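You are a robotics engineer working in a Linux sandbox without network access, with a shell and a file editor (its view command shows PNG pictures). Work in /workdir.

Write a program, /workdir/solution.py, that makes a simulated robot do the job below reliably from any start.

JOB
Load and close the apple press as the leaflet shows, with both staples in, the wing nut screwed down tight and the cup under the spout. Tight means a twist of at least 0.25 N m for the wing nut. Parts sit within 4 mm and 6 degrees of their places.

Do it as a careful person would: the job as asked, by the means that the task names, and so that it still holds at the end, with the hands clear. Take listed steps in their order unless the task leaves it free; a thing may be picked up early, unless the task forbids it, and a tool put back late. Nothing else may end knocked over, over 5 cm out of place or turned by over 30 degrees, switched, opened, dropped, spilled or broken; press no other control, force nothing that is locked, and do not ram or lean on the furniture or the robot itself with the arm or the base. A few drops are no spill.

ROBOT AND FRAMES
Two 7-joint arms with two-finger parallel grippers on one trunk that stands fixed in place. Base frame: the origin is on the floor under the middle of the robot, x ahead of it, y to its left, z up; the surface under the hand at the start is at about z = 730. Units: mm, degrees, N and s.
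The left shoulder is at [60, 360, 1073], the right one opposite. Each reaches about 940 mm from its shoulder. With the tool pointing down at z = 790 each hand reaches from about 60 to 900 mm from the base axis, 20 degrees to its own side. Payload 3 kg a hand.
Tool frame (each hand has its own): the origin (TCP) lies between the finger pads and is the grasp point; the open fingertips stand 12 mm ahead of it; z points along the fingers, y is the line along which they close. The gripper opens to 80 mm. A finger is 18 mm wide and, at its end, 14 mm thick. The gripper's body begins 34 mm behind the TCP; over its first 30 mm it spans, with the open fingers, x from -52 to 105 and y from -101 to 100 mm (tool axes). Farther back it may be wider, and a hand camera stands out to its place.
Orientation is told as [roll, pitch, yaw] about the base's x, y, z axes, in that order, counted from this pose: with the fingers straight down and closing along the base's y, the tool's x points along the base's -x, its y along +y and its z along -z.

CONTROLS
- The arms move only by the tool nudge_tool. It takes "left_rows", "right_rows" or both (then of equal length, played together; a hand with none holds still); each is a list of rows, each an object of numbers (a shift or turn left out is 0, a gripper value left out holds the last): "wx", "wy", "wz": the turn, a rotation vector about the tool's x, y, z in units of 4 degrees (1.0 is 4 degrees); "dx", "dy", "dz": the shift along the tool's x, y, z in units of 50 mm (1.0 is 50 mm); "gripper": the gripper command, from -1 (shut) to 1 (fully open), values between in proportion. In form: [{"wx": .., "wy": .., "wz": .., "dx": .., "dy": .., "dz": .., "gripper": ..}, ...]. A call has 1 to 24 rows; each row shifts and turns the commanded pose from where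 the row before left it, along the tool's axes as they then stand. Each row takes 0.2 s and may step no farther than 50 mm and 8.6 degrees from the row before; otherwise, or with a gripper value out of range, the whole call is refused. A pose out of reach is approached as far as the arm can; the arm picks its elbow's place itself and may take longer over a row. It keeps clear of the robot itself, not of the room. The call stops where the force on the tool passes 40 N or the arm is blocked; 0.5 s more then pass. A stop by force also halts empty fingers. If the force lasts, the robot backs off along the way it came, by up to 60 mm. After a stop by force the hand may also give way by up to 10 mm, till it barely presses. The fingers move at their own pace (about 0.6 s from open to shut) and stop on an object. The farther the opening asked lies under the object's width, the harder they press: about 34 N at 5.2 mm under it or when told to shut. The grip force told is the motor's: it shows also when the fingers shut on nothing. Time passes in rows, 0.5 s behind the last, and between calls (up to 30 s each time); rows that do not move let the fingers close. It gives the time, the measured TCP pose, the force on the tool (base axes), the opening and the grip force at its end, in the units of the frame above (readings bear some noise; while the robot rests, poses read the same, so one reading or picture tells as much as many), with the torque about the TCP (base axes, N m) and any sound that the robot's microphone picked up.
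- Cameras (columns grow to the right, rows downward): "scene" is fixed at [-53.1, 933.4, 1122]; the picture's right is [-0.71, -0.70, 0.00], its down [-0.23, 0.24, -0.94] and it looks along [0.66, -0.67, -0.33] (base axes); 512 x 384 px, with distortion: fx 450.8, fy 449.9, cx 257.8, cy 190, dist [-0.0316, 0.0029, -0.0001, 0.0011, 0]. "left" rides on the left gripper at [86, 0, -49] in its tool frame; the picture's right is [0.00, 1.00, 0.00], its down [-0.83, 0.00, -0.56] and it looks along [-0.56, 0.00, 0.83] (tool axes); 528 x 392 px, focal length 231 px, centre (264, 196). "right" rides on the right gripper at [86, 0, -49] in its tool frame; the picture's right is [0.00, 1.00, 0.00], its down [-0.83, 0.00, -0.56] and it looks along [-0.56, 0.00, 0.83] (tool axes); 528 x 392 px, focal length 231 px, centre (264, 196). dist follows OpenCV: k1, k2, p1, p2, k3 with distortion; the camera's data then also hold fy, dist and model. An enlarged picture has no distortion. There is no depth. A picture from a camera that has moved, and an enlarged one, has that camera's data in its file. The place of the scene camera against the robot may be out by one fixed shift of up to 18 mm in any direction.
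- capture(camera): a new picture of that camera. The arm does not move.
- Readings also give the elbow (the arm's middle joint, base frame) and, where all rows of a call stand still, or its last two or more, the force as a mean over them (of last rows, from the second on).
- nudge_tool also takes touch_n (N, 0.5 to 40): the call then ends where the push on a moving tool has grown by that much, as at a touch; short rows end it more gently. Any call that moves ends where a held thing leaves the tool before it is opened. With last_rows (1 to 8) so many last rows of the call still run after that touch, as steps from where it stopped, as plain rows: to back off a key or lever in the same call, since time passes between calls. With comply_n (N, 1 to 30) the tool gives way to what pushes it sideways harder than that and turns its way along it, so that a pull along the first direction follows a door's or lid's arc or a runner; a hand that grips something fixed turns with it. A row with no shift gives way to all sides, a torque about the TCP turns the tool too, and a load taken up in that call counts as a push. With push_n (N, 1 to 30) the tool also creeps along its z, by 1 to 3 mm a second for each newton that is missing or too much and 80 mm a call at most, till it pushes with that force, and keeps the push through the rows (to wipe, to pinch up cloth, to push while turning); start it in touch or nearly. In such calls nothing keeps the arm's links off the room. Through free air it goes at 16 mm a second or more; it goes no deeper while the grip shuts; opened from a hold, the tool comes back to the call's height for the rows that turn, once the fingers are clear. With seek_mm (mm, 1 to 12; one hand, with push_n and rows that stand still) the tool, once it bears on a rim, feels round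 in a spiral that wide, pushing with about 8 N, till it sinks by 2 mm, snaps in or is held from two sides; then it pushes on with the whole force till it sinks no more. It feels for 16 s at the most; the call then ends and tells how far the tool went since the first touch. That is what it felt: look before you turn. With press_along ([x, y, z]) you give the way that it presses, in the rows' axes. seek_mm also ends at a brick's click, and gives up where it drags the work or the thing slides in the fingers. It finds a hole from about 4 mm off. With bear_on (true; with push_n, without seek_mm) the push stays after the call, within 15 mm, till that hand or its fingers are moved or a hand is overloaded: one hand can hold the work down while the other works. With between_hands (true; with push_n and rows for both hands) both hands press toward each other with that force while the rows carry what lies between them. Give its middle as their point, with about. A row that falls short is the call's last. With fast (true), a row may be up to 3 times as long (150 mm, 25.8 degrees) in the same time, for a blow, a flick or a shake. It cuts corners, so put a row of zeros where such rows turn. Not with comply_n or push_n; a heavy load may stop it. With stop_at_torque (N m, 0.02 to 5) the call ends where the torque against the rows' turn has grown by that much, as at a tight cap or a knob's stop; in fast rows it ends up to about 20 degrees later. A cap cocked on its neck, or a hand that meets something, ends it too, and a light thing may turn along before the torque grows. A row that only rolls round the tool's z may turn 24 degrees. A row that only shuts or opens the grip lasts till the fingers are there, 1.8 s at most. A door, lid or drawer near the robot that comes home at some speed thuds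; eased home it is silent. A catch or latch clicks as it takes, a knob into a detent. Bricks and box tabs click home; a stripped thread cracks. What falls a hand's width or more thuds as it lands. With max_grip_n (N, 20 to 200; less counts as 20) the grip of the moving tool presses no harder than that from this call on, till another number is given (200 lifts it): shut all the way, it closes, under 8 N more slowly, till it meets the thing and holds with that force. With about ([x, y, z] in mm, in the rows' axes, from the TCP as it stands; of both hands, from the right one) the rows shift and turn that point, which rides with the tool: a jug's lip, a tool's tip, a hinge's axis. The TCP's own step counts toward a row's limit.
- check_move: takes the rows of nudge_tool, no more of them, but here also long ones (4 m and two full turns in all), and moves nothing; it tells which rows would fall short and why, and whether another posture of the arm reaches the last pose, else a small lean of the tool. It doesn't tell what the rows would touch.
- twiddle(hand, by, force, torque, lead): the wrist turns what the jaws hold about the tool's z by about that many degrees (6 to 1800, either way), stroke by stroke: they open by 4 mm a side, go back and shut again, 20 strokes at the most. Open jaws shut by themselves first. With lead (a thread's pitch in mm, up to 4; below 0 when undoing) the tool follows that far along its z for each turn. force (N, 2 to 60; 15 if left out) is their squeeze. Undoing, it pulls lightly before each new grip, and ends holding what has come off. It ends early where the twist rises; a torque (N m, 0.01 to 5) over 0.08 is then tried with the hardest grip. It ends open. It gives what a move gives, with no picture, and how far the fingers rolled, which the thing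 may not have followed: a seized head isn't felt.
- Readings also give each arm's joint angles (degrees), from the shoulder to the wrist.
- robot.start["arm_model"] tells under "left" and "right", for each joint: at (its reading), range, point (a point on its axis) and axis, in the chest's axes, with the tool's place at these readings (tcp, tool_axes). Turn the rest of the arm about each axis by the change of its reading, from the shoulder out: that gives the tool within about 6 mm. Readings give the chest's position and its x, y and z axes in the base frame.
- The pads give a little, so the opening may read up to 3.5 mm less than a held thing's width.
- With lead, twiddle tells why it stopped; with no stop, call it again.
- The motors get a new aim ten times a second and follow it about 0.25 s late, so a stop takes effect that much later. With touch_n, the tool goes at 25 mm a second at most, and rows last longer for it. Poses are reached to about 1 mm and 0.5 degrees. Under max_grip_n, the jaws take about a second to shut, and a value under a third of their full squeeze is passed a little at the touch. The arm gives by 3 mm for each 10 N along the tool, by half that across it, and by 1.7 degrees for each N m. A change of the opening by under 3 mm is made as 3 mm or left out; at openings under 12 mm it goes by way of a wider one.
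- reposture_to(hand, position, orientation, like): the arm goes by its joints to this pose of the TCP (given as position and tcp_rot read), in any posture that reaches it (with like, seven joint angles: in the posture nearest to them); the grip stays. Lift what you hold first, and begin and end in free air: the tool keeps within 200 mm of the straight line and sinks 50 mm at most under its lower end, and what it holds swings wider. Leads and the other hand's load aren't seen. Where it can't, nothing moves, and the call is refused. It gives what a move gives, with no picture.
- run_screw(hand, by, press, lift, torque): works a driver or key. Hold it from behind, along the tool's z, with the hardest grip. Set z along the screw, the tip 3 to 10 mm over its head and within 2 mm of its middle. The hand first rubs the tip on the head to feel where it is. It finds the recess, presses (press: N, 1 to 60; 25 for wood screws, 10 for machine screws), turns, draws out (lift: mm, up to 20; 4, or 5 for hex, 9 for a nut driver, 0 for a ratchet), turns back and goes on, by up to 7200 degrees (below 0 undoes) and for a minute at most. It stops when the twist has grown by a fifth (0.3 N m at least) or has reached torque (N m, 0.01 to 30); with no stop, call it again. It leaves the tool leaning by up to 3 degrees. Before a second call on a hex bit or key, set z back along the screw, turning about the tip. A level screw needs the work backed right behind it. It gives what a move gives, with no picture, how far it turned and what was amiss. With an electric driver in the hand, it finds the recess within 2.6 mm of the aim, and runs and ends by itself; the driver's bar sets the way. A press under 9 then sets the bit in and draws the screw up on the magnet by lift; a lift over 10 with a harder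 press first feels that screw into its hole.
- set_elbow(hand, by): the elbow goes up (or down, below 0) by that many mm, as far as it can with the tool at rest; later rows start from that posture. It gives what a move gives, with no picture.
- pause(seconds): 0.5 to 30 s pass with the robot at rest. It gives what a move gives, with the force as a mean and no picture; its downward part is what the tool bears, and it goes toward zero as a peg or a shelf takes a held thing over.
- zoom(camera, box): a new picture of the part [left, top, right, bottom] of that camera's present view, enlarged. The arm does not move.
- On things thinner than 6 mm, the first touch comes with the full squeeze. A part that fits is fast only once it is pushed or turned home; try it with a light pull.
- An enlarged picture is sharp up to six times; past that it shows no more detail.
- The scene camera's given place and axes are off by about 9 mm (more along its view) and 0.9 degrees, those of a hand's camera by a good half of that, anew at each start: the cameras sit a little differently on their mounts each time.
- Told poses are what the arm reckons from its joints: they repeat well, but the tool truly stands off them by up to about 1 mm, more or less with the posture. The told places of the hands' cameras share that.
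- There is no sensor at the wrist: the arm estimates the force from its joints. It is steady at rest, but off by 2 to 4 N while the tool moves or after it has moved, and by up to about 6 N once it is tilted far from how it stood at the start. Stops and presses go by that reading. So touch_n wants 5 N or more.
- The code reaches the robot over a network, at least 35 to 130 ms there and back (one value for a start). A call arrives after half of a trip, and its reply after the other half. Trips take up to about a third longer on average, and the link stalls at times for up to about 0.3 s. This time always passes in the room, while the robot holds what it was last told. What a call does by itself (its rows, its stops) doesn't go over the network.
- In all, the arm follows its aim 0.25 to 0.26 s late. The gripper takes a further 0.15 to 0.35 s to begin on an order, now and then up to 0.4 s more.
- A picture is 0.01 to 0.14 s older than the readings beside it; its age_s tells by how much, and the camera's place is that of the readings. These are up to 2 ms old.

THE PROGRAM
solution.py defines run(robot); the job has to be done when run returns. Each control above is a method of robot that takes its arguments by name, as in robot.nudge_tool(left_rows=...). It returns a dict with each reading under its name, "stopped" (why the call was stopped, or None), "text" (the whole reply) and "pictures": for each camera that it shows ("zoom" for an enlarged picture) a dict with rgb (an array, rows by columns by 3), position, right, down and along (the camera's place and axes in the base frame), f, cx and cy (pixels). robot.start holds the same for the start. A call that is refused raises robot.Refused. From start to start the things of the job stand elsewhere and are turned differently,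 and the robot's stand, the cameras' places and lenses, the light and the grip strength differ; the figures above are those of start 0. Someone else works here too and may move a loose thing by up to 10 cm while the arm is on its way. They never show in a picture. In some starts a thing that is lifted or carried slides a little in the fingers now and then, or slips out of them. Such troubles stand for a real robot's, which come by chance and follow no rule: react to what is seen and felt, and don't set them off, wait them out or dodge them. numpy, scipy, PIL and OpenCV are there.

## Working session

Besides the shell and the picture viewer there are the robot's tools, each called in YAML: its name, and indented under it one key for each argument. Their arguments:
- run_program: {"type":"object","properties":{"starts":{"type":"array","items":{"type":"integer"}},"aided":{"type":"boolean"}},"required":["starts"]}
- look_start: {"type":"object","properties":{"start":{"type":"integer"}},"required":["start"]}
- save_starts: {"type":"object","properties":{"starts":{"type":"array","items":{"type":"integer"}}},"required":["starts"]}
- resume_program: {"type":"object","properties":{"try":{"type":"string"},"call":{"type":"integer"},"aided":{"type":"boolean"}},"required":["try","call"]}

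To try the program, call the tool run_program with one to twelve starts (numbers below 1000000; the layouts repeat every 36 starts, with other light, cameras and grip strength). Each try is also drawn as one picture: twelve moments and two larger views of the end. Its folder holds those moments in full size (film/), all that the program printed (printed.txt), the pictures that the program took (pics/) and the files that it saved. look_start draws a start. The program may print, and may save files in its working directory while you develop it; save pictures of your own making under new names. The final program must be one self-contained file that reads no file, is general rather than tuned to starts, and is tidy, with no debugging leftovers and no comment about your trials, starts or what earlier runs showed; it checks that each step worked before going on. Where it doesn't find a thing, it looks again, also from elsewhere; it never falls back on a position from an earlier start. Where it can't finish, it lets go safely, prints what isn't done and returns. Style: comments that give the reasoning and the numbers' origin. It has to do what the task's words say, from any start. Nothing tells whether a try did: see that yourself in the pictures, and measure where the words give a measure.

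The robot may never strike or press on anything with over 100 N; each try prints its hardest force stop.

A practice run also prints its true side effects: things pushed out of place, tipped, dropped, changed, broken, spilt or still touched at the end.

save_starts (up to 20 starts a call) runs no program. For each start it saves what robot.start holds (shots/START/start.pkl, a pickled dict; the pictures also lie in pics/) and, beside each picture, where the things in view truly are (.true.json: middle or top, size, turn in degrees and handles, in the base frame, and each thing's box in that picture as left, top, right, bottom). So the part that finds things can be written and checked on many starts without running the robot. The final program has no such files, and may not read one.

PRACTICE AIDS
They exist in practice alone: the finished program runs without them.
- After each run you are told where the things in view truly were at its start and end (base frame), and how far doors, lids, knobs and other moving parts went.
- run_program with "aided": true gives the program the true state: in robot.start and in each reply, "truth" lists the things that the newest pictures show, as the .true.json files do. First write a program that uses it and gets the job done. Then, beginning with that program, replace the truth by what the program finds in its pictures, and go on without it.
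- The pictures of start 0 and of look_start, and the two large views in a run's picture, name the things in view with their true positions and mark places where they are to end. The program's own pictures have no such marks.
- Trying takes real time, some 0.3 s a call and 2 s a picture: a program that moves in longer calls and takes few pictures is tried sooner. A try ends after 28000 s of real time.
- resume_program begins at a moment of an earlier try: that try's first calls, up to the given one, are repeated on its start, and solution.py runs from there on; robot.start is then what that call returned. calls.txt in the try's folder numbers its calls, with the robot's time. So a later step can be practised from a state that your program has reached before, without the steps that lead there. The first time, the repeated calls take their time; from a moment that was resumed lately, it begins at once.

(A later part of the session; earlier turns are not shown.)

```bash
cd /workdir; cat dev/src/20_parts.py; cat tmp/r321.py; echo ------; cat tmp/r321b.py
```

```text
# ---------------------------------------------------------------- the parts
# Sizes are measured in enlarged pictures of the parts. Each frame lies on the part's
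# foot; for half-round parts in the middle of the full circle, the part towards +y.
# The stand's frame lies on the table under the screw, x towards the spout.

BASE_TOP, SPOUT_FOOT, TRAY_FLOOR, DISC_TOP, SCREW_TOP = 18.0, 70.4, 76.0, 80.0, 248.0
BAG_HEIGHT, BASKET_HEIGHT, LUG_TOP = 74.0, 88.0, 74.0
BOARD_THICKNESS, BLOCK_HEIGHT, PLATE_HEIGHT = 12.0, 22.0, 20.0
STAVE_PITCH, HOLE_X, HOLE_Y, RING_X = 16.15, 95.0, 12.0, 146.0
PRONG, HOLDER_TOP, HOLDER_SEAT = 30.0, 34.0, 31.0


def stand_shape(plain=False):
    # Base board, tray, spout and screw; the ring that marks the cup's place, and the tray's inner rim.
    return Shape([Solid(box(-109.2, 189.4, -109.4, 109.4, 0, BASE_TOP - 0.6), plain),
                  Solid(lathe([(103, 72), (103, 89.8)], count=48), plain),
                  Solid(box(102, 129, -12, 12, SPOUT_FOOT, 89.8), plain),
                  Solid(lathe([(7.9, DISC_TOP), (7.9, SCREW_TOP - 2.5), (6, SCREW_TOP - 0.5)], count=20))],
                 [circle(radius, BASE_TOP + 0.4, RING_X) for radius in (28.7, 31.3)] + [circle(98.9, 90, count=48)])


def bag_shape():
    # Radius, flat side and height of its sections; they are 2 % narrower than a circle's segment.
    profile = [(66.2, 18.2, 0), (71.4, 14.4, 6), (72.1, 14.8, 20), (71.9, 15.1, 66), (70.1, 16.1, 71), (66.1, 18.1, 74),
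               (60, 21, BAG_HEIGHT + 0.5)]
    return Shape([Solid(np.vstack([segment(*ring) for ring in profile]) * [0.979, 1, 1])])


def basket_shape():
    # Eleven staves, and at each end a lug with a hole for a staple's prong.
    staves = [Solid(apply(upright(0, 0, 0, 90 + k * STAVE_PITCH), box(75.3, 83, -8.6, 8.6, 0, BASKET_HEIGHT - 0.2)))
              for k in range(-5, 6)]
    lugs = [Solid(box(83, 103.8, 4.1, 19.7, 58, LUG_TOP) * [side, 1, 1]) for side in (1, -1)]
    return Shape(staves + lugs, [circle(3.5, LUG_TOP + 0.2, side * HOLE_X, HOLE_Y, 16) for side in (1, -1)])


def staple_shape():
    # Two pointed prongs, their bridge, and a tab to hold it by.
    prongs = [Solid(lathe([(1.1, 0), (2.4, 5), (2.4, PRONG + 1)], y=side * 11.6, count=12)) for side in (1, -1)]
    return Shape(prongs + [Solid(box(-3.5, 3.5, -15.6, 15.6, PRONG + 0.9, PRONG + 6)),
                           Solid(box(-1.9, 1.9, -10.7, 10.7, PRONG + 6, PRONG + 30))])


def holder_shape():
    return Shape([Solid(box(-18, 18, -55, 55, 0, HOLDER_TOP - 0.5)), Solid(box(-28, 28, -60, 60, 0, 2.5))])


def board_shape():
    plank = np.vstack([segment(73.8, 2.2, z) for z in (0, BOARD_THICKNESS - 0.4)])
    return Shape([Solid(plank), Solid(box(-19.6, 19.6, 34.4, 48.5, BOARD_THICKNESS - 0.4, 27.2))])


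def block_shape():
    return Shape([Solid(box(-11.7, 11.7, -49.5, 49.5, 0, BLOCK_HEIGHT - 0.4))])


def plate_shape():
    return Shape([Solid(lathe([(44.1, 0), (44.1, 5.6)])), Solid(lathe([(17, 5.6), (17, PLATE_HEIGHT)]))],
                 [circle(8.8, PLATE_HEIGHT + 0.2)])


def nut_shape():
    wings = [Solid(lathe([(radius, side * a), (radius, side * b)], count=16)[:, [2, 0, 1]] + [0, 0, 18])
             for side in (1, -1) for radius, a, b in ((5.6, 17, 45), (8.4, 45, 58))]
    return Shape([Solid(lathe([(18, 0), (18, 30)]))] + wings, [circle(8, 30.2)])


def cup_shape():
    return Shape([Solid(lathe([(22.9, 0), (27.1, 44.5)]))], [circle(23.9, 44.7)])


def leaflet_shape():
    # An A3 card that leans back on a prop; x runs along its lower edge, y backwards.
    return Shape([Solid(np.vstack([box(-211, 211, -88, -86, 0, 0), box(-211, 211, 58, 60, 258, 258)])),
                  Solid(np.vstack([box(-200, 200, -80, 88, 0, 0), box(-200, 200, 56, 57, 248, 248)]), plain=True)])


# ---------------------------------------------------------------- the gripper and its grips

DOWN = np.diag([-1.0, 1.0, -1.0])  # the tool's axes at roll = pitch = yaw = 0
# A hand camera in the tool's frame, from the task.
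CAMERA = frame((86, 0, -49), Rotation.from_matrix([[0, -0.827, -0.562], [1, 0, 0], [0, -0.562, 0.827]]).as_matrix())
SIGHT = rot([0, -24, 0])[:, 2]  # the middle of what the camera sees past the fingers
SCOOP = 40.0  # the roll at which the gripper's body is 6 mm above the table when an open finger is on it

# Tool frame; from the task's figures and from pictures taken by the other hand.
# A finger's y counts from its pad.
FINGER = Shape([Solid(box(-8.6, 8.6, 0, 9.5, -6, 9.6)), Solid(box(-8.6, 8.6, 9.6, 14.5, -6, 9.6)),
                Solid(np.vstack([box(-8.6, 8.6, 8.4, 15.9, -6, -6), box(-11, 11, 17.5, 25, -23.4, -23.4)])),
                Solid(box(-11, 11, 12.5, 25, -40, -23.4), plain=True)])
HOUSING = Shape([Solid(np.vstack([box(-19, 19, -102, 101, -35, -35), box(-25, 25, -104, 101, -112, -112)])),
                 Solid(box(-52, -28, -17, 17, -77, -40)),
                 Solid(box(74, 108, -14, 14, -70, -33)),
                 Solid(np.vstack([box(74, 80, -5, 5, -68, -56), box(22, 28, -5, 5, -108, -96)])),
                 Solid(lathe([(46, -105), (46, -260)], count=12)),
                 Solid(box(-40, 40, -90, -40, -152, -108))])
FINGER_POINTS = np.vstack([FINGER.surface(4), Solid(box(-9, 9, 0, 14, 9, 12)).surface(4)])  # it touches 12 mm ahead
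HOUSING_POINTS = HOUSING.surface(9)


def finger_points(opening):
    one = FINGER_POINTS + [0, opening / 2, 0]
    return np.vstack([one, one * [1, -1, 1]])


def in_hand(points, opening, swell):
    """Which points, in the tool's frame, lie in the gripper, grown by swell."""
    folded = np.c_[points[:, 0], np.abs(points[:, 1]) - opening / 2, points[:, 2]]
    return HOUSING.holds(points, swell) | FINGER.holds(folded, swell)


def tool_axes(heading, lean, roll=0.0):
    """The hand leans towards the heading, the camera on its upper side; below 0 away from it."""
    return rot([0, 0, heading]) @ rot([roll, 0, 0]) @ rot([0, lean, 0]) @ DOWN


class Grip:
    """A way to hold a part: the tool's frame in the part's. Low cost means a surer hold.

    A grip that is rolled or skewed against the part's faces, which may themselves slant, gets to more
    places. The part may then turn between the pads, so such a grip is not exact: it only serves to move it aside.
    width is the part's between the pads, span the room that it takes between them before they shut.
    """

    def __init__(self, x, y, tip, heading, lean, width, cost=0.0, roll=0.0, skew=0.0, exact=True, slant=0.0):
        # tip is the height of the fingers' lowest corner: 12 mm ahead of the TCP, 9 mm aside.
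        depth = 12 * np.cos(np.radians(lean)) + 9 * abs(np.sin(np.radians(lean)))
        self.tool = frame((x, y, tip + depth), tool_axes(heading + skew, lean, slant + roll))
        self.width, self.lean, self.roll, self.skew, self.rest = width, lean, roll, skew, None
        self.span = width / np.cos(np.radians(skew)) + 18 * np.tan(np.radians([abs(skew), abs(roll)])).sum()
        self.exact = exact and not roll and not skew
        self.cost = cost + abs(lean) / 60 + abs(roll) / 8 + abs(skew) / 18

    def swung(self, pose):
        """Where a skewed grip may turn the part to while the jaws shut."""
        middle = apply(pose, self.tool[:3, 3])
        return frame(middle, rot([0, 0, self.skew])) @ frame(-middle) @ pose


def bag_grips():
    # Across the bag. At the press the inner finger has to pass the screw, hence off the middle.
    for x, heading, lean in itertools.product((0, 26, -26), (0, 180), (0, 15, -15, 25, -25, 35, 45)):
        back = np.sqrt(72 ** 2 - max(abs(x) - 9, 0) ** 2)
        yield Grip(x, (15 + back) / 2, 46 + max(lean - 30, 0) / 4, heading, lean, back - 15, abs(x) / 40)
    # At the edge of the reach also nearer to an end, where the two faces are askew anyway.
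    for x, heading, lean in itertools.product((0, 26, -26, 44, -44), (0, 180), (0, -30, 30, 45)):
        back, wedge = np.sqrt(72 ** 2 - x ** 2), np.degrees(np.arcsin(x / 72)) / 2
        for roll, skew in itertools.product((0, 12, -12, 22, -22), (0, 15, -15, 30, -30)):
            yield Grip(x, (15 + back) / 2, 54, heading, lean, back - 14, abs(x) / 25, roll, skew - wedge, exact=False)


def basket_grips():
    # On the top of one stave; the middle ones carry the half in balance. At the press
    # only 10 mm of it stand above the bag, so the shallow grip is for taking it from there.
    for k, flip, lean in itertools.product(range(-4, 5), (0, 180), (0, -25, 25, 45, 52)):
        x, y, _ = apply(upright(0, 0, 0, k * STAVE_PITCH), [0, 79.2, 0])
        for depth, cost in ((15, 0), (8.5, 2)):
            yield Grip(x, y, BASKET_HEIGHT - depth, k * STAVE_PITCH + flip, lean, 9, cost + 0.15 * k * k)


def staple_grips():
    # By the tab's narrow sides the gripper's long body passes beside the screw.
    # The more the hand leans, the less of the prongs its camera sees.
    for (x, tip), heading, lean in itertools.product(((2, 11), (-2, 11), (0, 16)), (0, 180), (0, -15, -30, 20, 40)):
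        yield Grip(x, 0, PRONG + tip, heading, lean, 22, max(lean, 0) / 40 + (tip - 11) / 20)
    for heading, lean in itertools.product((90, -90), (0, -25, 25, 45)):
        yield Grip(0, 0, PRONG + 11, heading, lean, 5, 1.0)
    # At the edge of the reach, to lay it down nearer by.
    for heading, lean in itertools.product(range(0, 360, 90), (-42, 58)):
        yield Grip(0, 0, PRONG + 13, heading, lean, 5 if heading % 180 else 22, 1.0, exact=False)


def board_grips():
    # By the handle, lengthwise or across.
    for flip, lean in itertools.product((0, 180), (0, -20, 20, -35, 35, 45)):
        yield Grip(0, 41.4, BOARD_THICKNESS + 2, 90 + flip, lean, 39.5)
        for x in (0, 10, -10):
            yield Grip(x, 41.4, BOARD_THICKNESS + 2, flip, lean, 14.5, 0.2 + abs(x) / 40)


def block_grips():
    # At 23 mm off the middle the inner finger has the most room between the screw and a board's handle.
    for y, heading, lean in itertools.product((0, 14, -14, 23, -23, 29, -29), (90, -90), (0, -24, 24, -35, 35, 45)):
        yield Grip(0, y, 3, heading, lean, 24, abs(y) / 40)
    # Next to the press or the leaflet, the gripper's long body has to turn or tilt away.
    for y, heading, lean, side in itertools.product((0, 32, -32), (90, -90), (0, -35, 35), (1, -1)):
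        for roll, skew in ((0, 30), (0, 45), (15, 0), (15, 30), (-15, 30)):
            yield Grip(0, y, 13 if roll else 3, heading, lean, 24, abs(y) / 40, side * roll, side * skew)


def plate_grips():
    for heading, lean in itertools.product(range(0, 360, 30), (0, -20, 20, 35)):
        yield Grip(0, 0, 7.5, heading, lean, 34)


def plate_scoops():
    # Upside down it shows only its disc, which is wider than the jaws open. So the hand rolls,
    # and its lower finger comes down to the table 8 mm beside the rim, to go under it (see Flip).
    for heading, side in itertools.product(range(0, 360, 30), (1, -1)):
        x, y, _ = rot([0, 0, heading]) @ [0, -29.5 * side, 0]
        yield Grip(x, y, 33, heading, 0, 80, exact=False, slant=SCOOP * side)


def nut_grips():
    # By the hub; the wings pass out between the fingers up to 40 degrees askew.
    for flip, askew, tip in itertools.product((0, 180), (0, 20, -20, 40, -40), (9, 18)):
        for lean, roll in ((0, 0), (-25, 0), (25, 0), (0, 15), (0, -15)):
            yield Grip(0, 0, tip, flip + askew, lean, 36, abs(askew) / 50 + (tip - 9) / 20, roll, exact=not lean)


def cup_grips():
    # A high grip, a little off the middle, keeps the hand clearer of the spout.
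    for heading in range(0, 360, 15):
        for lean in (0, -15, -28, -40, 20, 40, 58):
            yield Grip(0, 0, 19, heading, lean, 52.5)
        for lean in (0, -10, -21):
            yield Grip(*rot([0, 0, heading])[:2, 0] * -5, 33, heading, lean, 53.5, 0.6)


def pinches(spots, tip, heading, width, slant=0.0, cost=0.0):
    """Grips on a part that has tipped over, at spots which leave room for the other hand."""
    return [Grip(x, y, tip, heading + flip, lean, width, cost, roll, skew, slant=slant * np.cos(np.radians(flip)))
            for (x, y), flip, lean in itertools.product(spots, (0, 180), (0, -20, 20, 40))
            for roll, skew in ((0, 0), (0, 25), (0, -25), (0, 45), (0, -45), (18, 0), (-18, 0))]


class Rest:
    """A way for a part to lie on something level; turn takes it there from upright.

    period is the turn about the vertical after which it looks the same, 0 if it is round, and
    levels are the heights at which its section is telling. The grips are given as it lies.
    """

    def __init__(self, shape, turn, period, levels, grips=()):
        axes = rot(turn)
        self.frame = frame((0, 0, -(shape.corners @ axes[2]).min()), axes)
        self.centred = shifted(self.frame, *-(axes @ shape.middle)[:2])
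        self.period, self.yaws, self.levels = period, range(0, period or 10, 10), levels
        self.choices = list(itertools.product(HANDS, grips := list(grips)))
        for grip in grips:
            grip.tool, grip.rest = inv(self.frame) @ grip.tool, self

    def at(self, x, y, z, yaw):
        """The part's frame when it lies like this, its middle over a point."""
        return upright(x, y, z, yaw) @ self.centred

    def tilt(self, pose):
        return tilt_of(pose @ inv(self.frame))


class Kind:
    """A sort of part. tint is its colour against the table's (see View.tints); its first rest is upright."""

    def __init__(self, name, shape, count, tint, upright_rest, *other_rests):
        self.name, self.shape, self.count, self.tint = name, shape, count, tint
        self.upright = Rest(shape, (0, 0, 0), *upright_rest)
        self.rests = [self.upright] + [Rest(shape, *rest) for rest in other_rests]
        self.points = shape.surface(9)
        self.core = np.vstack([0.6 * solid.surface(9) + 0.4 * solid.middle for solid in shape.solids])


# The rests follow from each shape: the faces, and pairs of edges, on which it can come to lie.
FINGERTIP = Kind("finger", FINGER, 2, None, (360, ()))
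GRIPPER = Kind("gripper", HOUSING, 2, None, (360, ()))
STAND = Kind("stand", stand_shape(), 1, (1.1, 0.18), (360, (17, 86)))
RING = Kind("ring", stand_shape(plain=True), 1, None, (360, ()))  # the stand, seen by the mark for the cup
LEAFLET = Kind("leaflet", leaflet_shape(), 1, None, (360, (2,)))
LEAFLET.upright.yaws = range(-120, -55, 5)  # it faces its reader
HOLDER = Kind("staple holder", holder_shape(), 1, (0.23, 0.38), (180, (33,)))
BAG = Kind("bag", bag_shape(), 2, (0.12, 0.26), (360, (25, 62), bag_grips()),
           ((90, 0, 0), 360, (20,), pinches([(30, -37), (-30, -37)], 18, 0, BAG_HEIGHT)),
           ((-90, 0, 0), 360, (54,), pinches([(30, 37), (-30, 37)], 27, 0, BAG_HEIGHT)))
BASKET = Kind("basket half", basket_shape(), 2, (0.25, 0.25), (360, (40, 86), basket_grips()),
              ((-90, 0, 0), 360, (6, 72), pinches([(79, 25)], 64, 90, 10, 9) + pinches([(-79, 25)], 64, 90, 10, -9)),
              ((90, 0, 0), 360, (10, 74), pinches([(HOLE_X + 1, -66), (-HOLE_X - 1, -66)], 2, 0, 16)),
              ((0, 180, 0), 360, (40, 86),
               [grip for grip in basket_grips() if grip.cost < 1.1 and abs(grip.lean) < 50]))
STAPLE = Kind("staple", staple_shape(), 2, (0.25, 0.6), (180, (PRONG + 3,), staple_grips()),
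              ((0, 90, 0), 360, (5,), pinches([(PRONG - 1, 0)], 1, 0, 31) + pinches([(14, 0)], 1, 0, 28, cost=1)
               + pinches([(PRONG + 20, 0)], 1, 0, 22, cost=1)))
BOARD = Kind("board", board_shape(), 2, (0.15, 0.29), (360, (11,), board_grips()),
             ((154, 0, 0), 360, (22,), pinches([(0, -37)], 13, 0, 72, -13)))
BLOCK = Kind("block", block_shape(), 4, (0.25, 0.15), (180, (21,), block_grips()),
             ((0, 90, 0), 180, (23,), pinches([(11, 34), (11, -34)], 4, 90, BLOCK_HEIGHT)))
PLATE = Kind("thrust plate", plate_shape(), 1, (-0.55, 0.13), (0, (5,), plate_grips()),
             ((180, 0, 0), 0, (19,), plate_scoops()))
NUT = Kind("wing nut", nut_shape(), 1, (0.9, 0.08), (180, (18,), nut_grips()),
           ((90, 0, 0), 360, (18,), pinches([(33, -18), (-33, -18)], 7, 0, 11)
            + pinches([(0, -15)], 7, 0, 30) + pinches([(0, -1)], 7, 90, 36, cost=1)),
           ((180, 0, 0), 180, (12,), pinches([(33, 0), (-33, 0)], 2, 0, 11) + pinches([(0, 0)], 9, 0, 36)))
CUP = Kind("cup", cup_shape(), 1, (-0.02, -0.07), (0, (43,), cup_grips()),
           ((0, 84.6, 0), 360, (25,), pinches([(13, 0)], 14, 0, 49)),
           ((0, 180, 0), 0, (43,), [grip for heading in (0, 60, 120) for grip in pinches([(0, 0)], 27, heading, 48)]))


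class Thing:
    """A part and where it is believed to be; place is set once it sits on the press."""

    def __init__(self, kind, pose):
        self.kind, self.pose, self.place, self.detours = kind, pose, None, 0

    def middle(self):
        return apply(self.pose, self.kind.shape.middle)

    @property
    def rest(self):
        return min(self.kind.rests, key=lambda rest: rest.tilt(self.pose))

    def slack(self, shift):
        """The spread (see Body) if it may be off by about this much. What lies level is kept level."""
        turn, askew = min(shift, 60 * shift / self.kind.shape.radius), self.rest.tilt(self.pose) > 0.01
        return shift, shift, askew, askew, askew, turn if self.rest.period or askew else 0

    def reach(self, eye, rays):
        """How far each ray from the eye gets before it comes within 1 mm of the thing."""
        reach = np.full(len(rays), np.inf)
        near = norm(np.cross(rays, self.middle() - eye), axis=1) < self.kind.shape.radius + 1
        if near.any():
            reach[near] = self.kind.shape.reach(apply(inv(self.pose), eye), rays[near] @ self.pose[:3, :3], 1.0)
        return reach


def fingers_at(tool, opening):
    return [Thing(FINGERTIP, tool @ upright(0, 0, 0, yaw) @ frame((0, opening / 2, 0))) for yaw in (0, 180)]


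class Place:
    """Where a part goes, in the stand's frame.

    It comes in level from the offset entry, at the height rise above the place, and
    then sinks. It may stop short by fall: where the fingers find no room, or the thread begins.
    """

    def __init__(self, kind, pose, entry=(0, 0), rise=20.0, fall=0.0, period=None):
        self.kind, self.pose, self.entry, self.rise, self.fall = kind, pose, entry, rise, fall
        self.period = kind.upright.period if period is None else period

    def poses(self):
        return [self.pose @ upright(0, 0, 0, yaw) for yaw in range(0, 360, self.period or 30)]


def leaflet_steps():
    """The leaflet's steps 2 to 10; x and y are scaled off its view from above."""
    boards = DISC_TOP + BAG_HEIGHT
    lower = boards + BOARD_THICKNESS
    upper = lower + BLOCK_HEIGHT
    plate = upper + BLOCK_HEIGHT
    nut = plate + PLATE_HEIGHT
    sides = (1, -1)
    # The ways in keep each part off the screw and clear of the tray's rim or of the layer below.
    # The bags go a little further out, since the basket can only push them inwards.
    return [[Place(BAG, upright(0, 0.5 * s, DISC_TOP, 90 - 90 * s), (0, 45 * s), 25) for s in sides],
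            [Place(BASKET, upright(0, 0, TRAY_FLOOR, 90 - 90 * s), (0, 60 * s), 30, fall=8) for s in sides],
            [Place(STAPLE, upright(HOLE_X * s, 0, TRAY_FLOOR + LUG_TOP - PRONG, 0), (15 * s, 0), PRONG + 8)
             for s in sides],
            [Place(BOARD, upright(0, 0, boards, 90 - 90 * s), (0, 40 * s), 42) for s in sides],
            [Place(BLOCK, upright(40 * s, 0, lower, 0), (20 * s, 0), 28) for s in sides],
            [Place(BLOCK, upright(0, 30 * s, upper, 90), (0, 25 * s), 15) for s in sides],
            [Place(PLATE, upright(0, 0, plate, 0), rise=SCREW_TOP - plate + 8)],
            [Place(NUT, upright(0, 0, nut, 0), rise=SCREW_TOP - nut + 8, fall=SCREW_TOP - nut - 6, period=0)],
            [Place(CUP, upright(RING_X, 0, BASE_TOP, 0), (16, 0), 4)]]

import sys,json,glob; sys.path.insert(0,'/workdir/dev')
from press import *
R='/workdir/runs/043_start321/pics/'
cams={'left':Camera(),'right':Camera()}
def view(n,opening=80):
    f=glob.glob(R+f'{n:03d}_*.png')[0]; j=json.load(open(f[:-4]+'.json')); name=f[:-4].split('_')[-1]
    p=dict(j); p['rgb']=cv2.imread(f)[...,::-1].copy()
    axes=np.array([p['right'],p['down'],p['along']]).T
    told=frame(p['position'],Rotation.from_matrix(axes).as_matrix())
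    v=View(p,cams[name],told@inv(CAMERA),opening); v.rgb=p['rgb']; return v
sv={'right':[view(n) for n in (11,14,19,24,29)],'left':[view(n) for n in (39,43,46,51,56)]}
for k in cams: calibrate(sv[k],cams[k]); cams[k].tint=table_tint(sv[k])
table=table_outline(sv['left']+sv['right'])
wide=[view(n) for n in (323,326,329,333)]
win=np.array([464,65])+np.array([[-210],[210]])
bags=Finder(wide,BAG,[],table,win).find([],True); bag=min(bags,key=lambda b:norm(b.middle()[:2]-[464,65]))
print([(np.round(b.middle(),1),BAG.rests.index(b.rest),round(b.rest.tilt(b.pose),1),round(support(wide,[b],[])[0],2)) for b in bags])
def drawn(v,t):
    im=v.rgb[...,::-1].copy(); im=np.uint8(np.clip(im*1.6,0,255)); _,px,nm=v.trace(t,[]); o,w=v.edges(px,nm,2.0)
    for p,s in zip(px,w*np.exp(-(o/1.5)**2)): cv2.circle(im,(int(p[0]),int(p[1])),1,(0,255,0) if s>.4 else (0,0,255),-1)
    return im
if __name__=='__main__':
    ims=[]
    for n in (310,344,378,412,446,480):
        v=view(n); t=Thing(BAG,bag.pose); s=locate([v],[t],[],[t.slack(3)],margin=0.08)
        print(n,round(s,2),support([v],[t],[])[1],np.round(t.middle()-bag.middle(),1),'dist',round(norm(v.pose[:3,3]-t.middle())),'merit',round(Finder([v],BAG,[],table,win).merit(t),2)); ims.append(drawn(v,t))
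    cv2.imwrite('/workdir/tmp/a.png',np.vstack([np.hstack(ims[:3]),np.hstack(ims[3:])]))
------
import sys; sys.path.insert(0,'/workdir/tmp')
from r321 import *
close=[view(n) for n in (310,344,378,412,446,480)]
def d(t): 
    l=t.pose@inv(t.rest.centred); r=rotvec(rot([0,0,-yaw_of(l)])@l[:3,:3]); return np.round(t.middle(),1),'tilt',np.round(r,1),'yaw',round(yaw_of(l),1)
for name,vs in (('wide',wide),('close',close),('all',wide+close)):
    t=Thing(BAG,bag.pose)
    for sp in ((5,5,6,14,14,8),(3,3,3,5,5,4)): fit(vs,Body([t],sp),[])
    print(name,*d(t),[round(support([v],[t],[])[0],2) for v in wide+close])
for v in close:
    a=Thing(BAG,bag.pose); s=locate([v],[a],[],[ASKEW]); print(round(s,2),*d(a))
cv2.imwrite('/workdir/tmp/a.png',np.vstack([np.hstack([drawn(v,t) for v in close[:2]+[close[3]]]),np.hstack([drawn(v,t) for v in wide[:3]])]))
```

```bash
cd /workdir; cat dev/dev.py; echo -----; cat dev/cfg.py; echo -----; cat dev/cfg2.py; echo ----; cat tmp/ed.py; echo ----; grep -n "detours" dev/src/*.py; cat dev/src/40_hands.py
```

```text
# ======================================================= DEV ONLY
import pickle, traceback, time
KN={'press stand':(STAND,(40,0)),'basket half':(BASKET,(0,44)),'pomace bag':(BAG,(0,43.5)),'press board':(BOARD,(0,37.7)),'basket staple':(STAPLE,(0,0)),'press block':(BLOCK,(0,0)),'thrust plate':(PLATE,(0,0)),'juice cup':(CUP,(0,0)),'wing nut':(NUT,(0,0))}
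LOG=[]; NOTES=[]; LINES=[]; MARKS=[]
DROPS={}   # kind name -> list of (height, shift, tilt) used on successive takes of upright parts
SHIFTS={}  # kind name -> list of (x, y, releases without the check for strays) used on successive placings
def f1(v,n=1): return np.round(np.array(v,float),n).tolist()
def say(*a): LINES.append(' '.join(map(str,(len(LOG),)+a)))
_print=print
def print(*a): say('PRINT',*a); _print(len(LOG),*[str(x).replace('Looking again: the ','> ').replace(' out of the fingers','')[:900] for x in a])
class LogLink(Link):
    truth=None
    def call(self,tool,**a):
        r=super().call(tool,**a); d=dict(r)
        if d.get('pictures'):
            d['pictures']={k:{**v,'rgb':cv2.imencode('.jpg',v['rgb'],[1,97,cv2.IMWRITE_JPEG_SAMPLING_FACTOR,cv2.IMWRITE_JPEG_SAMPLING_FACTOR_444])[1]} for k,v in d['pictures'].items()} if tool=='capture' else {}
        LOG.append((tool,a,d))
        if tool=='capture': self.truth=r.get('truth')
        if r.get('stopped') and 'by as much as was asked' not in r['stopped']: say('      stopped:',r['stopped'][:130])
        if tool=='check_move' and 'every row is in reach' not in r['text']: say('      check:',r['text'][:300])
        if tool=='reposture_to': say('      reposture',a['hand'],'LOADED' if JOB[0].hands[a['hand']].thing else '')
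        for line in r['text'].split('\n'):
            if 'sound' in line.lower() or 'heard' in line.lower(): say('      ',line)
        return r
JOB=[None]
def terr(thing):
    tr=JOB[0].hands['left'].link.truth or []
    c=[t for t in tr if t['name'] in KN and KN[t['name']][0] is thing.kind]
    if not c: return ''
    m=apply(thing.pose,(*KN[c[0]['name']][1],thing.kind.shape.middle[2])); t=min(c,key=lambda t:norm(t['centre']-m))
    return f"err {f1(m-t['centre'])} {round(wrap(yaw_of(thing.pose)-t['yaw'],thing.kind.upright.period or 1e-9),1)} tilt {round(tilt_of(thing.pose),1)}/{t['tilt']}"
_locate=locate
def locate(views,things,scene,spreads,pivot=None,starts=None,least=25,margin=0.04):
    thing=things[0]; p=thing.pose; m=thing.middle(); r=_locate(views,things,scene,spreads,pivot,starts,least,margin); tag='held' if spreads is IN_HAND else 'loc'
    if pivot is not None or thing.kind in (RING,JOB[0].kind) or (r is not None and r<0.5):
        say('    ',tag,thing.kind.name,r and round(r,2),support(views,things,scene)[1],'by',f1(thing.middle()-m),round(apart(p,thing.pose)[1],1),terr(thing))
    return r
_look=Hand.look
def look(self):
    v=_look(self); NOTES.append((len(LOG),self.name,self.pose,self.width,self.camera.pose.copy(),self.camera.tint,[(t.kind.name,t.pose.copy(),bool(t.place)) for t in JOB[0].things])); v.note=len(NOTES)-1; return v
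Hand.look=look
_lower=Hand.lower
def lower(self,pose,fall=0.0):
    r=_lower(self,pose,fall); say('     lower',r,f1(self.pose[:3,3]-self.tool_for(pose)[:3,3]),'w',self.width,'F',f1(self.reading('wrist_force')))
    if not r: print('high',self.thing.kind.name)
    return r
Hand.lower=lower
_grasp=Hand.grasp
def grasp(self,thing,grip):
    off=apart(self.pose,thing.pose@grip.tool)[0]; _grasp(self,thing,grip); say('     grasp',self.name,'w',self.width,'of',round(grip.width,1),'off',round(off,1),'F',f1(self.reading('wrist_force')))
Hand.grasp=grasp
_find=Finder.find
def find(self,seats=(),fallen=False):
    t=time.time(); r=_find(self,seats,fallen)
    MARKS.append((len(LOG),[v.note for v in self.views],self.kind.name,[(t.kind.name,t.pose.copy(),bool(t.place)) for t in self.known],JOB[0].table,self.window,list(seats),fallen))
    if fallen or len(r)<self.kind.count: say('   find',self.kind.name,round(time.time()-t),'s',[(round(self.merit(t),2),t.kind.rests.index(t.rest),f1(t.middle(),0),terr(t)) for t in r])
    return r
Finder.find=find
class DevJob(Job):
    kind=None
    def transfer(self,plan):
        g=plan.grip; self.kind=plan.thing.kind; go=plan.goal
        say('==',self.kind.name,'rest',self.kind.rests.index(g.rest),plan.hand,'lean',g.lean,'roll',g.roll,'skew',round(g.skew),'cost',round(plan.cost,1),'place' if go.place else f'MEET z{go.at()[2,3]-TABLE:.0f} lean {go.grip.lean} {"place" if go.onward else "TABLE"}' if isinstance(go,Meeting) else f'DRAG {f1((go.at()-plan.thing.pose)[:2,3],0)}' if isinstance(go,Drag) else 'TABLE',f1(plan.thing.middle(),0),'grip',f1(g.tool[:3,3],0),'t',self.hands['left'].link.readings['time_s'])
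        self.plan=plan
        if go.place and SHIFTS.get(self.kind.name) and (s:=SHIFTS[self.kind.name].pop(0)):
            own=go.own; go.own=own@frame((s[0],s[1],0))
            try: super().transfer(plan)
            except Trouble as t:
                if 'off its place' not in str(t): raise
            plan.thing.place,plan.thing.pose=go.place,self.stand.pose@own; self.blind=s[2]; print('SHIFTED',self.kind.name); return
        try: return super().transfer(plan)
        finally: self.kind=None
    def take(self,hand,thing,grip):
        super().take(hand,thing,grip); plan=self.plan
        drops=DROPS.get(plan.thing.kind.name)
        if drops and plan.grip.rest is plan.thing.kind.upright:
            d=drops.pop(0)
            if d:
                rng=np.random.default_rng(int(abs(hand.pose[0,3])*10)); height,share,tilt=d[:3]
                way=plan.path[2:-2]; k=int(share*(len(way)-1)); tool=shifted(way[k] if share else hand.pose,z=height)
                if share: hand.move(*way[:k+1],step=30.)
                hand.move(tool)
                for _ in range(30):
                    a=rng.uniform(0,6.28) if len(d)<4 else np.radians(yaw_of(hand.thing.pose)+d[3]+rng.normal(0,_)); t=frame(tool[:3,3],rot([tilt*np.cos(a),tilt*np.sin(a),0])@tool[:3,:3])
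                    if not tilt or (self.relief(hand).clearance([t,between(tool,t,.5)],np.vstack([HOUSING_POINTS,hand.load()]),6).min()>8 and hand.reaches([t]) and np.isfinite(hand.arm.follow(hand.joints,[[between(tool,t,k/4) for k in range(5)]],self.relief(hand))[1]).all()): hand.move(t); break
                thing=hand.thing; hand.let_go(35); hand.jaws(0); hand.play([{}]*3)
                raise Lost(thing,'was DROPPED')
    blind=0
    def strays(self,views,limit):
        if self.blind>0: self.blind-=len(views)==2; return {}
        return super().strays(views,limit)
    def pin(self,hand,goal,view,aside):
        r=super().pin(hand,goal,view,aside); say('     pin',r,[terr(b) for b in self.all_of(BASKET)])
        if not r: print('pin miss')
        return r
    def misfit(self,thing,place):
        r=super().misfit(thing,place)
        if r<4: say('     misfit',thing.kind.name,round(r,2))
        return r
    def stroke(self,hand):
        r=super().stroke(hand); say('     stroke',r,f1(apply(inv(self.stand.pose),hand.pose[:3,3])),'w',hand.width,'F',f1(hand.reading('wrist_force')),'T',hand.reading('wrist_torque')[2]); return r
    def survey(self):
        say('survey'); super().survey(); say('missing',[k.name for k in self.missing()])
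    def look_around(self,trouble):
        say('look around',trouble.thing.kind.name,f1(trouble.thing.middle(),0)); super().look_around(trouble); say('missing',[k.name for k in self.missing()])
_run,_Job,_Link=run,Job,Link
def traced(action):
    def wrapped(self):
        try: action(self)
        except Trouble: raise
        except Exception: print(traceback.format_exc()[-900:]); raise
    return wrapped
DevJob.work,DevJob.leave=traced(Job.work),traced(Job.leave)
def run(robot):
    global Job,Link
    JOB[0]=job=DevJob(LogLink(robot)); Job,Link=(lambda link:job),(lambda robot:None)
    try: _run(robot)
    finally:
        open('dev.txt','w').write('\n'.join(LINES)+'\n'); pickle.dump((LOG,NOTES,robot.start['arm_model'],MARKS),open('log.pkl','wb'))
-----
DROPS.update({'bag':[(40,0,55,0),(40,0,55,180)],'basket half':[(50,0,60,0)],'board':[(60,0,80)],'block':[(50,0,50)],'thrust plate':[(0,0.8,0)],'wing nut':[(0,0.9,0)],'cup':[(0,0.5,0)]})
-----
SHIFTS.update({'bag':[None,(3,-4.5,1)],'block':[None,(5,0,1)]})
DROPS.update({'wing nut':[(60,0,50)],'cup':[(50,0,50)]})
----
class Ed:
    def __init__(s,n):
        import glob; s.p=glob.glob(f'/workdir/dev/src/{n}*.py')[0] if n[0].isdigit() else n; s.s=open(s.p).read()
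    def rep(s,a,b):
        assert s.s.count(a)==1,(s.s.count(a),a); s.s=s.s.replace(a,b); s.save(); return s
    def cut(s,a,b,new):
        i=s.s.index(a); j=s.s.index(b,i) if b else len(s.s); s.s=s.s[:i]+new+s.s[j:]; s.save(); return s
    def save(s): open(s.p,'w').write(s.s)
----
dev/src/20_parts.py:301:        self.kind, self.pose, self.place, self.detours = kind, pose, None, 0
dev/src/30_planning.py:451:                later[goal] = DETOUR * (1 + thing.detours) + second_leg
dev/src/30_planning.py:505:            goals = [(Drag(pose), DETOUR * (3 + thing.detours) + min(cost for _, cost in found.values()))
dev/src/60_job.py:443:            thing.pose, thing.detours = goal.at(), thing.detours + 1
dev/src/60_job.py:462:        thing.detours += not thing.place


# ---------------------------------------------------------------- moving the hands

class Link:
    """The robot, with the latest of each reading."""

    def __init__(self, robot):
        self.robot, self.readings = robot, dict(robot.start)

    def call(self, tool, **arguments):
        try:
            reply = getattr(self.robot, tool)(**arguments)
        except self.robot.Refused as refusal:
            raise Trouble(f"{tool} was refused: {refusal}") from None
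        self.readings.update(reply)
        return reply


def rows_along(start, way, step, turn):
    """Rows from start through the frames of the way, at most step mm and turn degrees each."""
    rows = []
    for goal in way:
        distance, angle = apart(start, goal)
        count = int(np.ceil(max(distance / step, angle / turn, 1e-6)))
        poses = [between(start, goal, k / count) for k in range(count + 1)]
        for before, after in zip(poses, poses[1:]):
            change = inv(before) @ after
            values = map(float, [*change[:3, 3] / 50, *rotvec(change[:3, :3]) / 4])
            rows.append(dict(zip(("dx", "dy", "dz", "wx", "wy", "wz"), values)))
        start = goal
    return rows


class Hand:
    TOUCH = 7.0  # clear of the 2 to 4 N by which the force of a moving arm is off

    def __init__(self, link, name):
        self.link, self.name = link, name
        self.arm, self.camera = Arm(link.readings, name), Camera()
        self.thing, self.grip, self.held = None, None, None  # what it holds, how, and that thing's frame in the tool's

    def reading(self, key):
        return np.array(self.link.readings[f"{self.name}_{key}"], float)

    @property
    def pose(self):
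        axes = Rotation.from_euler("xyz", self.reading("tcp_rot"), degrees=True).as_matrix() @ DOWN
        return frame(self.reading("position"), axes)

    @property
    def joints(self):
        return self.reading("joint angles")

    @property
    def width(self):
        return float(self.reading("grip_width"))

    def load(self):
        return load_of(self.thing.kind, self.held, self.width) if self.thing else finger_points(80)

    def tool_for(self, pose):
        """The tool's frame that puts the held thing at this pose."""
        return pose @ inv(self.held)

    def look(self):
        picture = self.link.call("capture", camera=self.name)["pictures"][self.name]
        self.check_hold()
        return View(picture, self.camera, self.pose, self.width)

    def play(self, rows, **options):
        """Plays any number of rows and tells why they stopped, if they did."""
        for first in range(0, len(rows), 24):
            reply = self.link.call("nudge_tool", **{f"{self.name}_rows": rows[first:first + 24]}, **options)
            stopped = reply["stopped"]
            self.check_hold("left the tool" in (stopped or ""))
            if stopped:
                return stopped
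        return None

    def check_hold(self, slipped=False):
        if self.thing:
            self.thing.pose = self.pose @ self.held
            if slipped or self.width < 2:  # the thinnest thing that is held, a staple's tab, is 4 mm
                thing, self.thing = self.thing, None
                raise Lost(thing, "slipped out of the fingers")

    def move(self, *way, step=40.0, turn=8.0, **options):
        """Moves through the frames of the way, in rows within the task's 50 mm and 8.6 degrees."""
        stopped = self.play(rows_along(self.pose, way, step, turn), **options)
        distance, angle = apart(self.pose, way[-1])
        if stopped or distance > 8 or angle > 3:
            raise Trouble(f"the {self.name} hand ended {distance:.0f} mm short ({stopped or 'out of reach'})")

    def feel(self, goal, step=5.0, touch=TOUCH):
        """Moves gently towards the goal and tells whether something was touched on the way."""
        return bool(self.play(rows_along(self.pose, [goal], step, 2.0), touch_n=touch))

    def settle(self, goal):
        """The joints stick by up to 1 mm; a few more steps take that out."""
        for _ in range(3):
            distance, angle = apart(self.pose, goal)
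            if distance < 0.45 and angle < 0.35:
                return
            self.move(goal, step=10.0, turn=3.0)

    def reaches(self, way):
        reply = self.link.call("check_move", **{f"{self.name}_rows": rows_along(self.pose, way, 1000.0, 90.0)})
        return "every row is in reach" in reply["text"]

    def reposture(self, goal, joints):
        angles = Rotation.from_matrix(goal[:3, :3] @ DOWN).as_euler("xyz", degrees=True)
        self.link.call("reposture_to", hand=self.name, position=goal[:3, 3].tolist(),
                       orientation=angles.tolist(), like=joints.tolist())
        self.check_hold()

    def jaws(self, opening):
        self.play([{"gripper": float(np.clip(opening / 40 - 1, -1, 1))}])

    def roll(self, angle, step, **options):
        count = int(np.ceil(abs(angle) / step))
        return self.play([{"wz": float(angle / count / 4)}] * count, **options)

    def come_to(self, thing, grip):
        """Feels the last of the way to a grip. Beside a flat part the fingertips may just touch the table."""
        tool = thing.pose @ grip.tool
        if not self.feel(tool):
            self.settle(tool)
        elif apart(self.pose, tool)[0] > 2.5:
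            raise Trouble(f"the {self.name} hand touched something on its way to the {thing.kind.name}", thing)

    def grasp(self, thing, grip):
        self.jaws(0)
        slack = 4 if grip.exact else 9  # the pads give by up to 3.5 mm; a skewed part may also turn
        if not grip.width - slack < self.width < grip.span + slack:
            raise Trouble(f"the jaws shut to {self.width:.0f} mm on the {thing.kind.name}, not {grip.width:.0f}", thing)
        self.thing, self.grip, self.held = thing, grip, inv(self.pose) @ thing.pose

    def draw(self, goal):
        """Slides what lies under the shut fingers along; the pads have more friction than the table."""
        rows = [{}] * 5 + rows_along(self.pose, [at_height(goal, self.pose[2, 3])], 5.0, 2.0)
        self.play(rows, push_n=8, press_along=(-self.pose[2, :3]).tolist())
        self.move(shifted(self.pose, z=HOVER), step=15.0)

    def turn_over(self, flip):
        """Scoops up the plate's rim as the jaws shut, rolls it over and lets it down on its other face."""
        # The lower the finger goes, the deeper it gets under the rim; so it feels for the table and backs off it.
        self.feel(shifted(self.pose, z=-4), step=1.2)
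        start = shifted(self.pose, z=1.7)
        under, *over, down = flip.way(start)
        self.move(start, under, step=2.0)
        self.jaws(0)
        if self.width > 3:  # the disc is 6 mm thick
            self.move(*over, step=6.0, turn=4.0)
            self.feel(shifted(down, z=-10), step=2.0)
        for opening in (20, 50, 80):  # the rim comes down with the lower finger
            self.jaws(opening)
        self.move(shifted(self.pose, z=HOVER), step=15.0)

    def lower(self, pose, fall=0.0):
        """Lowers the held part by feel to about this pose and tells whether it got down there.

        The last 6 mm go slowly, since a stop takes effect 0.25 s late. Heights are known to about
        2 mm, and a part that rests on an edge or a rim stays higher than that.
        """
        tool = self.tool_for(pose)
        if not (self.pose[2, 3] > tool[2, 3] + fall + 7 and self.feel(shifted(tool, z=fall + 6), step=4.0)):
            self.feel(shifted(tool, z=-10), step=1.2)
        return self.pose[2, 3] - tool[2, 3] < fall + 2.8

    def let_go(self, by):
        self.thing = None
        self.jaws(self.width + by)
```

```bash
cd /workdir; sed -n 1,75p dev/src/10_geometry.py; grep -n "Lost(" dev/src/*.py
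```

```text
"""Loads and closes the apple press with two arms, guided by the hand cameras.

The order is the leaflet's: bags, basket halves, staples, boards, two layers of blocks,
thrust plate, wing nut, cup.

The parts are found in a survey of the table and measured by fitting solid models to
the edges in the pictures. A planner picks hand and grip for each part; the screw
stands high above most places, so the hand mostly has to lean. A part that no grip
takes straight to its place is put down on a free spot first, or drawn to one.

Each part is looked at before the grip, in the hand, and in its place. Whatever does not
agree with the plan raises a Trouble; the hands then let go and look again from several
sides. A part that has tipped over is righted by passing it from hand to hand, and one
that was pushed out of its place is put on anew, after what lies on it has been taken off.

Units: mm, degrees, N. A frame or pose is a 4 x 4 matrix, in the base frame unless told otherwise.
"""
import itertools
from collections import Counter
from contextlib import suppress
from dataclasses import dataclass, replace
from functools import cache, cached_property

import cv2
import numpy as np
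from numpy.linalg import inv, norm
from scipy.ndimage import maximum_filter1d
from scipy.spatial import ConvexHull, cKDTree
from scipy.spatial.transform import Rotation

HANDS = ("left", "right")
TABLE = 730.0  # height of the table, from the task


class Trouble(Exception):
    """A step did not work. The text tells what was seen or felt; thing is what to take another look at."""

    def __init__(self, text, thing=None):
        super().__init__(text)
        self.thing = thing


class Lost(Trouble):
    """A thing has to be looked for anew."""

    def __init__(self, thing, how="is no longer where it was"):
        super().__init__(f"the {thing.kind.name} {how}", thing)


def besides(things, *left_out):
    return [thing for thing in things if thing not in left_out]


# ---------------------------------------------------------------- frames and solids

def rot(vector):
    return Rotation.from_rotvec(vector, degrees=True).as_matrix()


def rotvec(matrix):
    return Rotation.from_matrix(matrix).as_rotvec(degrees=True)


def frame(position=(0, 0, 0), axes=np.eye(3)):
    pose = np.eye(4)
    pose[:3, :3], pose[:3, 3] = axes, position
    return pose


def upright(x, y, z, yaw):
    return frame((x, y, z), rot([0, 0, yaw]))


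def twist(step):
    """The frame for three shifts and three turns."""
dev/src/10_geometry.py:43:class Lost(Trouble):
dev/src/40_hands.py:86:                raise Lost(thing, "slipped out of the fingers")
dev/src/60_job.py:263:            raise Lost(self.stand)
dev/src/60_job.py:301:            raise Lost(thing)
dev/src/60_job.py:305:                raise Lost(other)
dev/src/60_job.py:312:            raise Lost(thing)
dev/src/60_job.py:444:            raise Lost(thing, "has been moved to where a grip fits")
dev/src/60_job.py:460:            raise Lost(thing)
```

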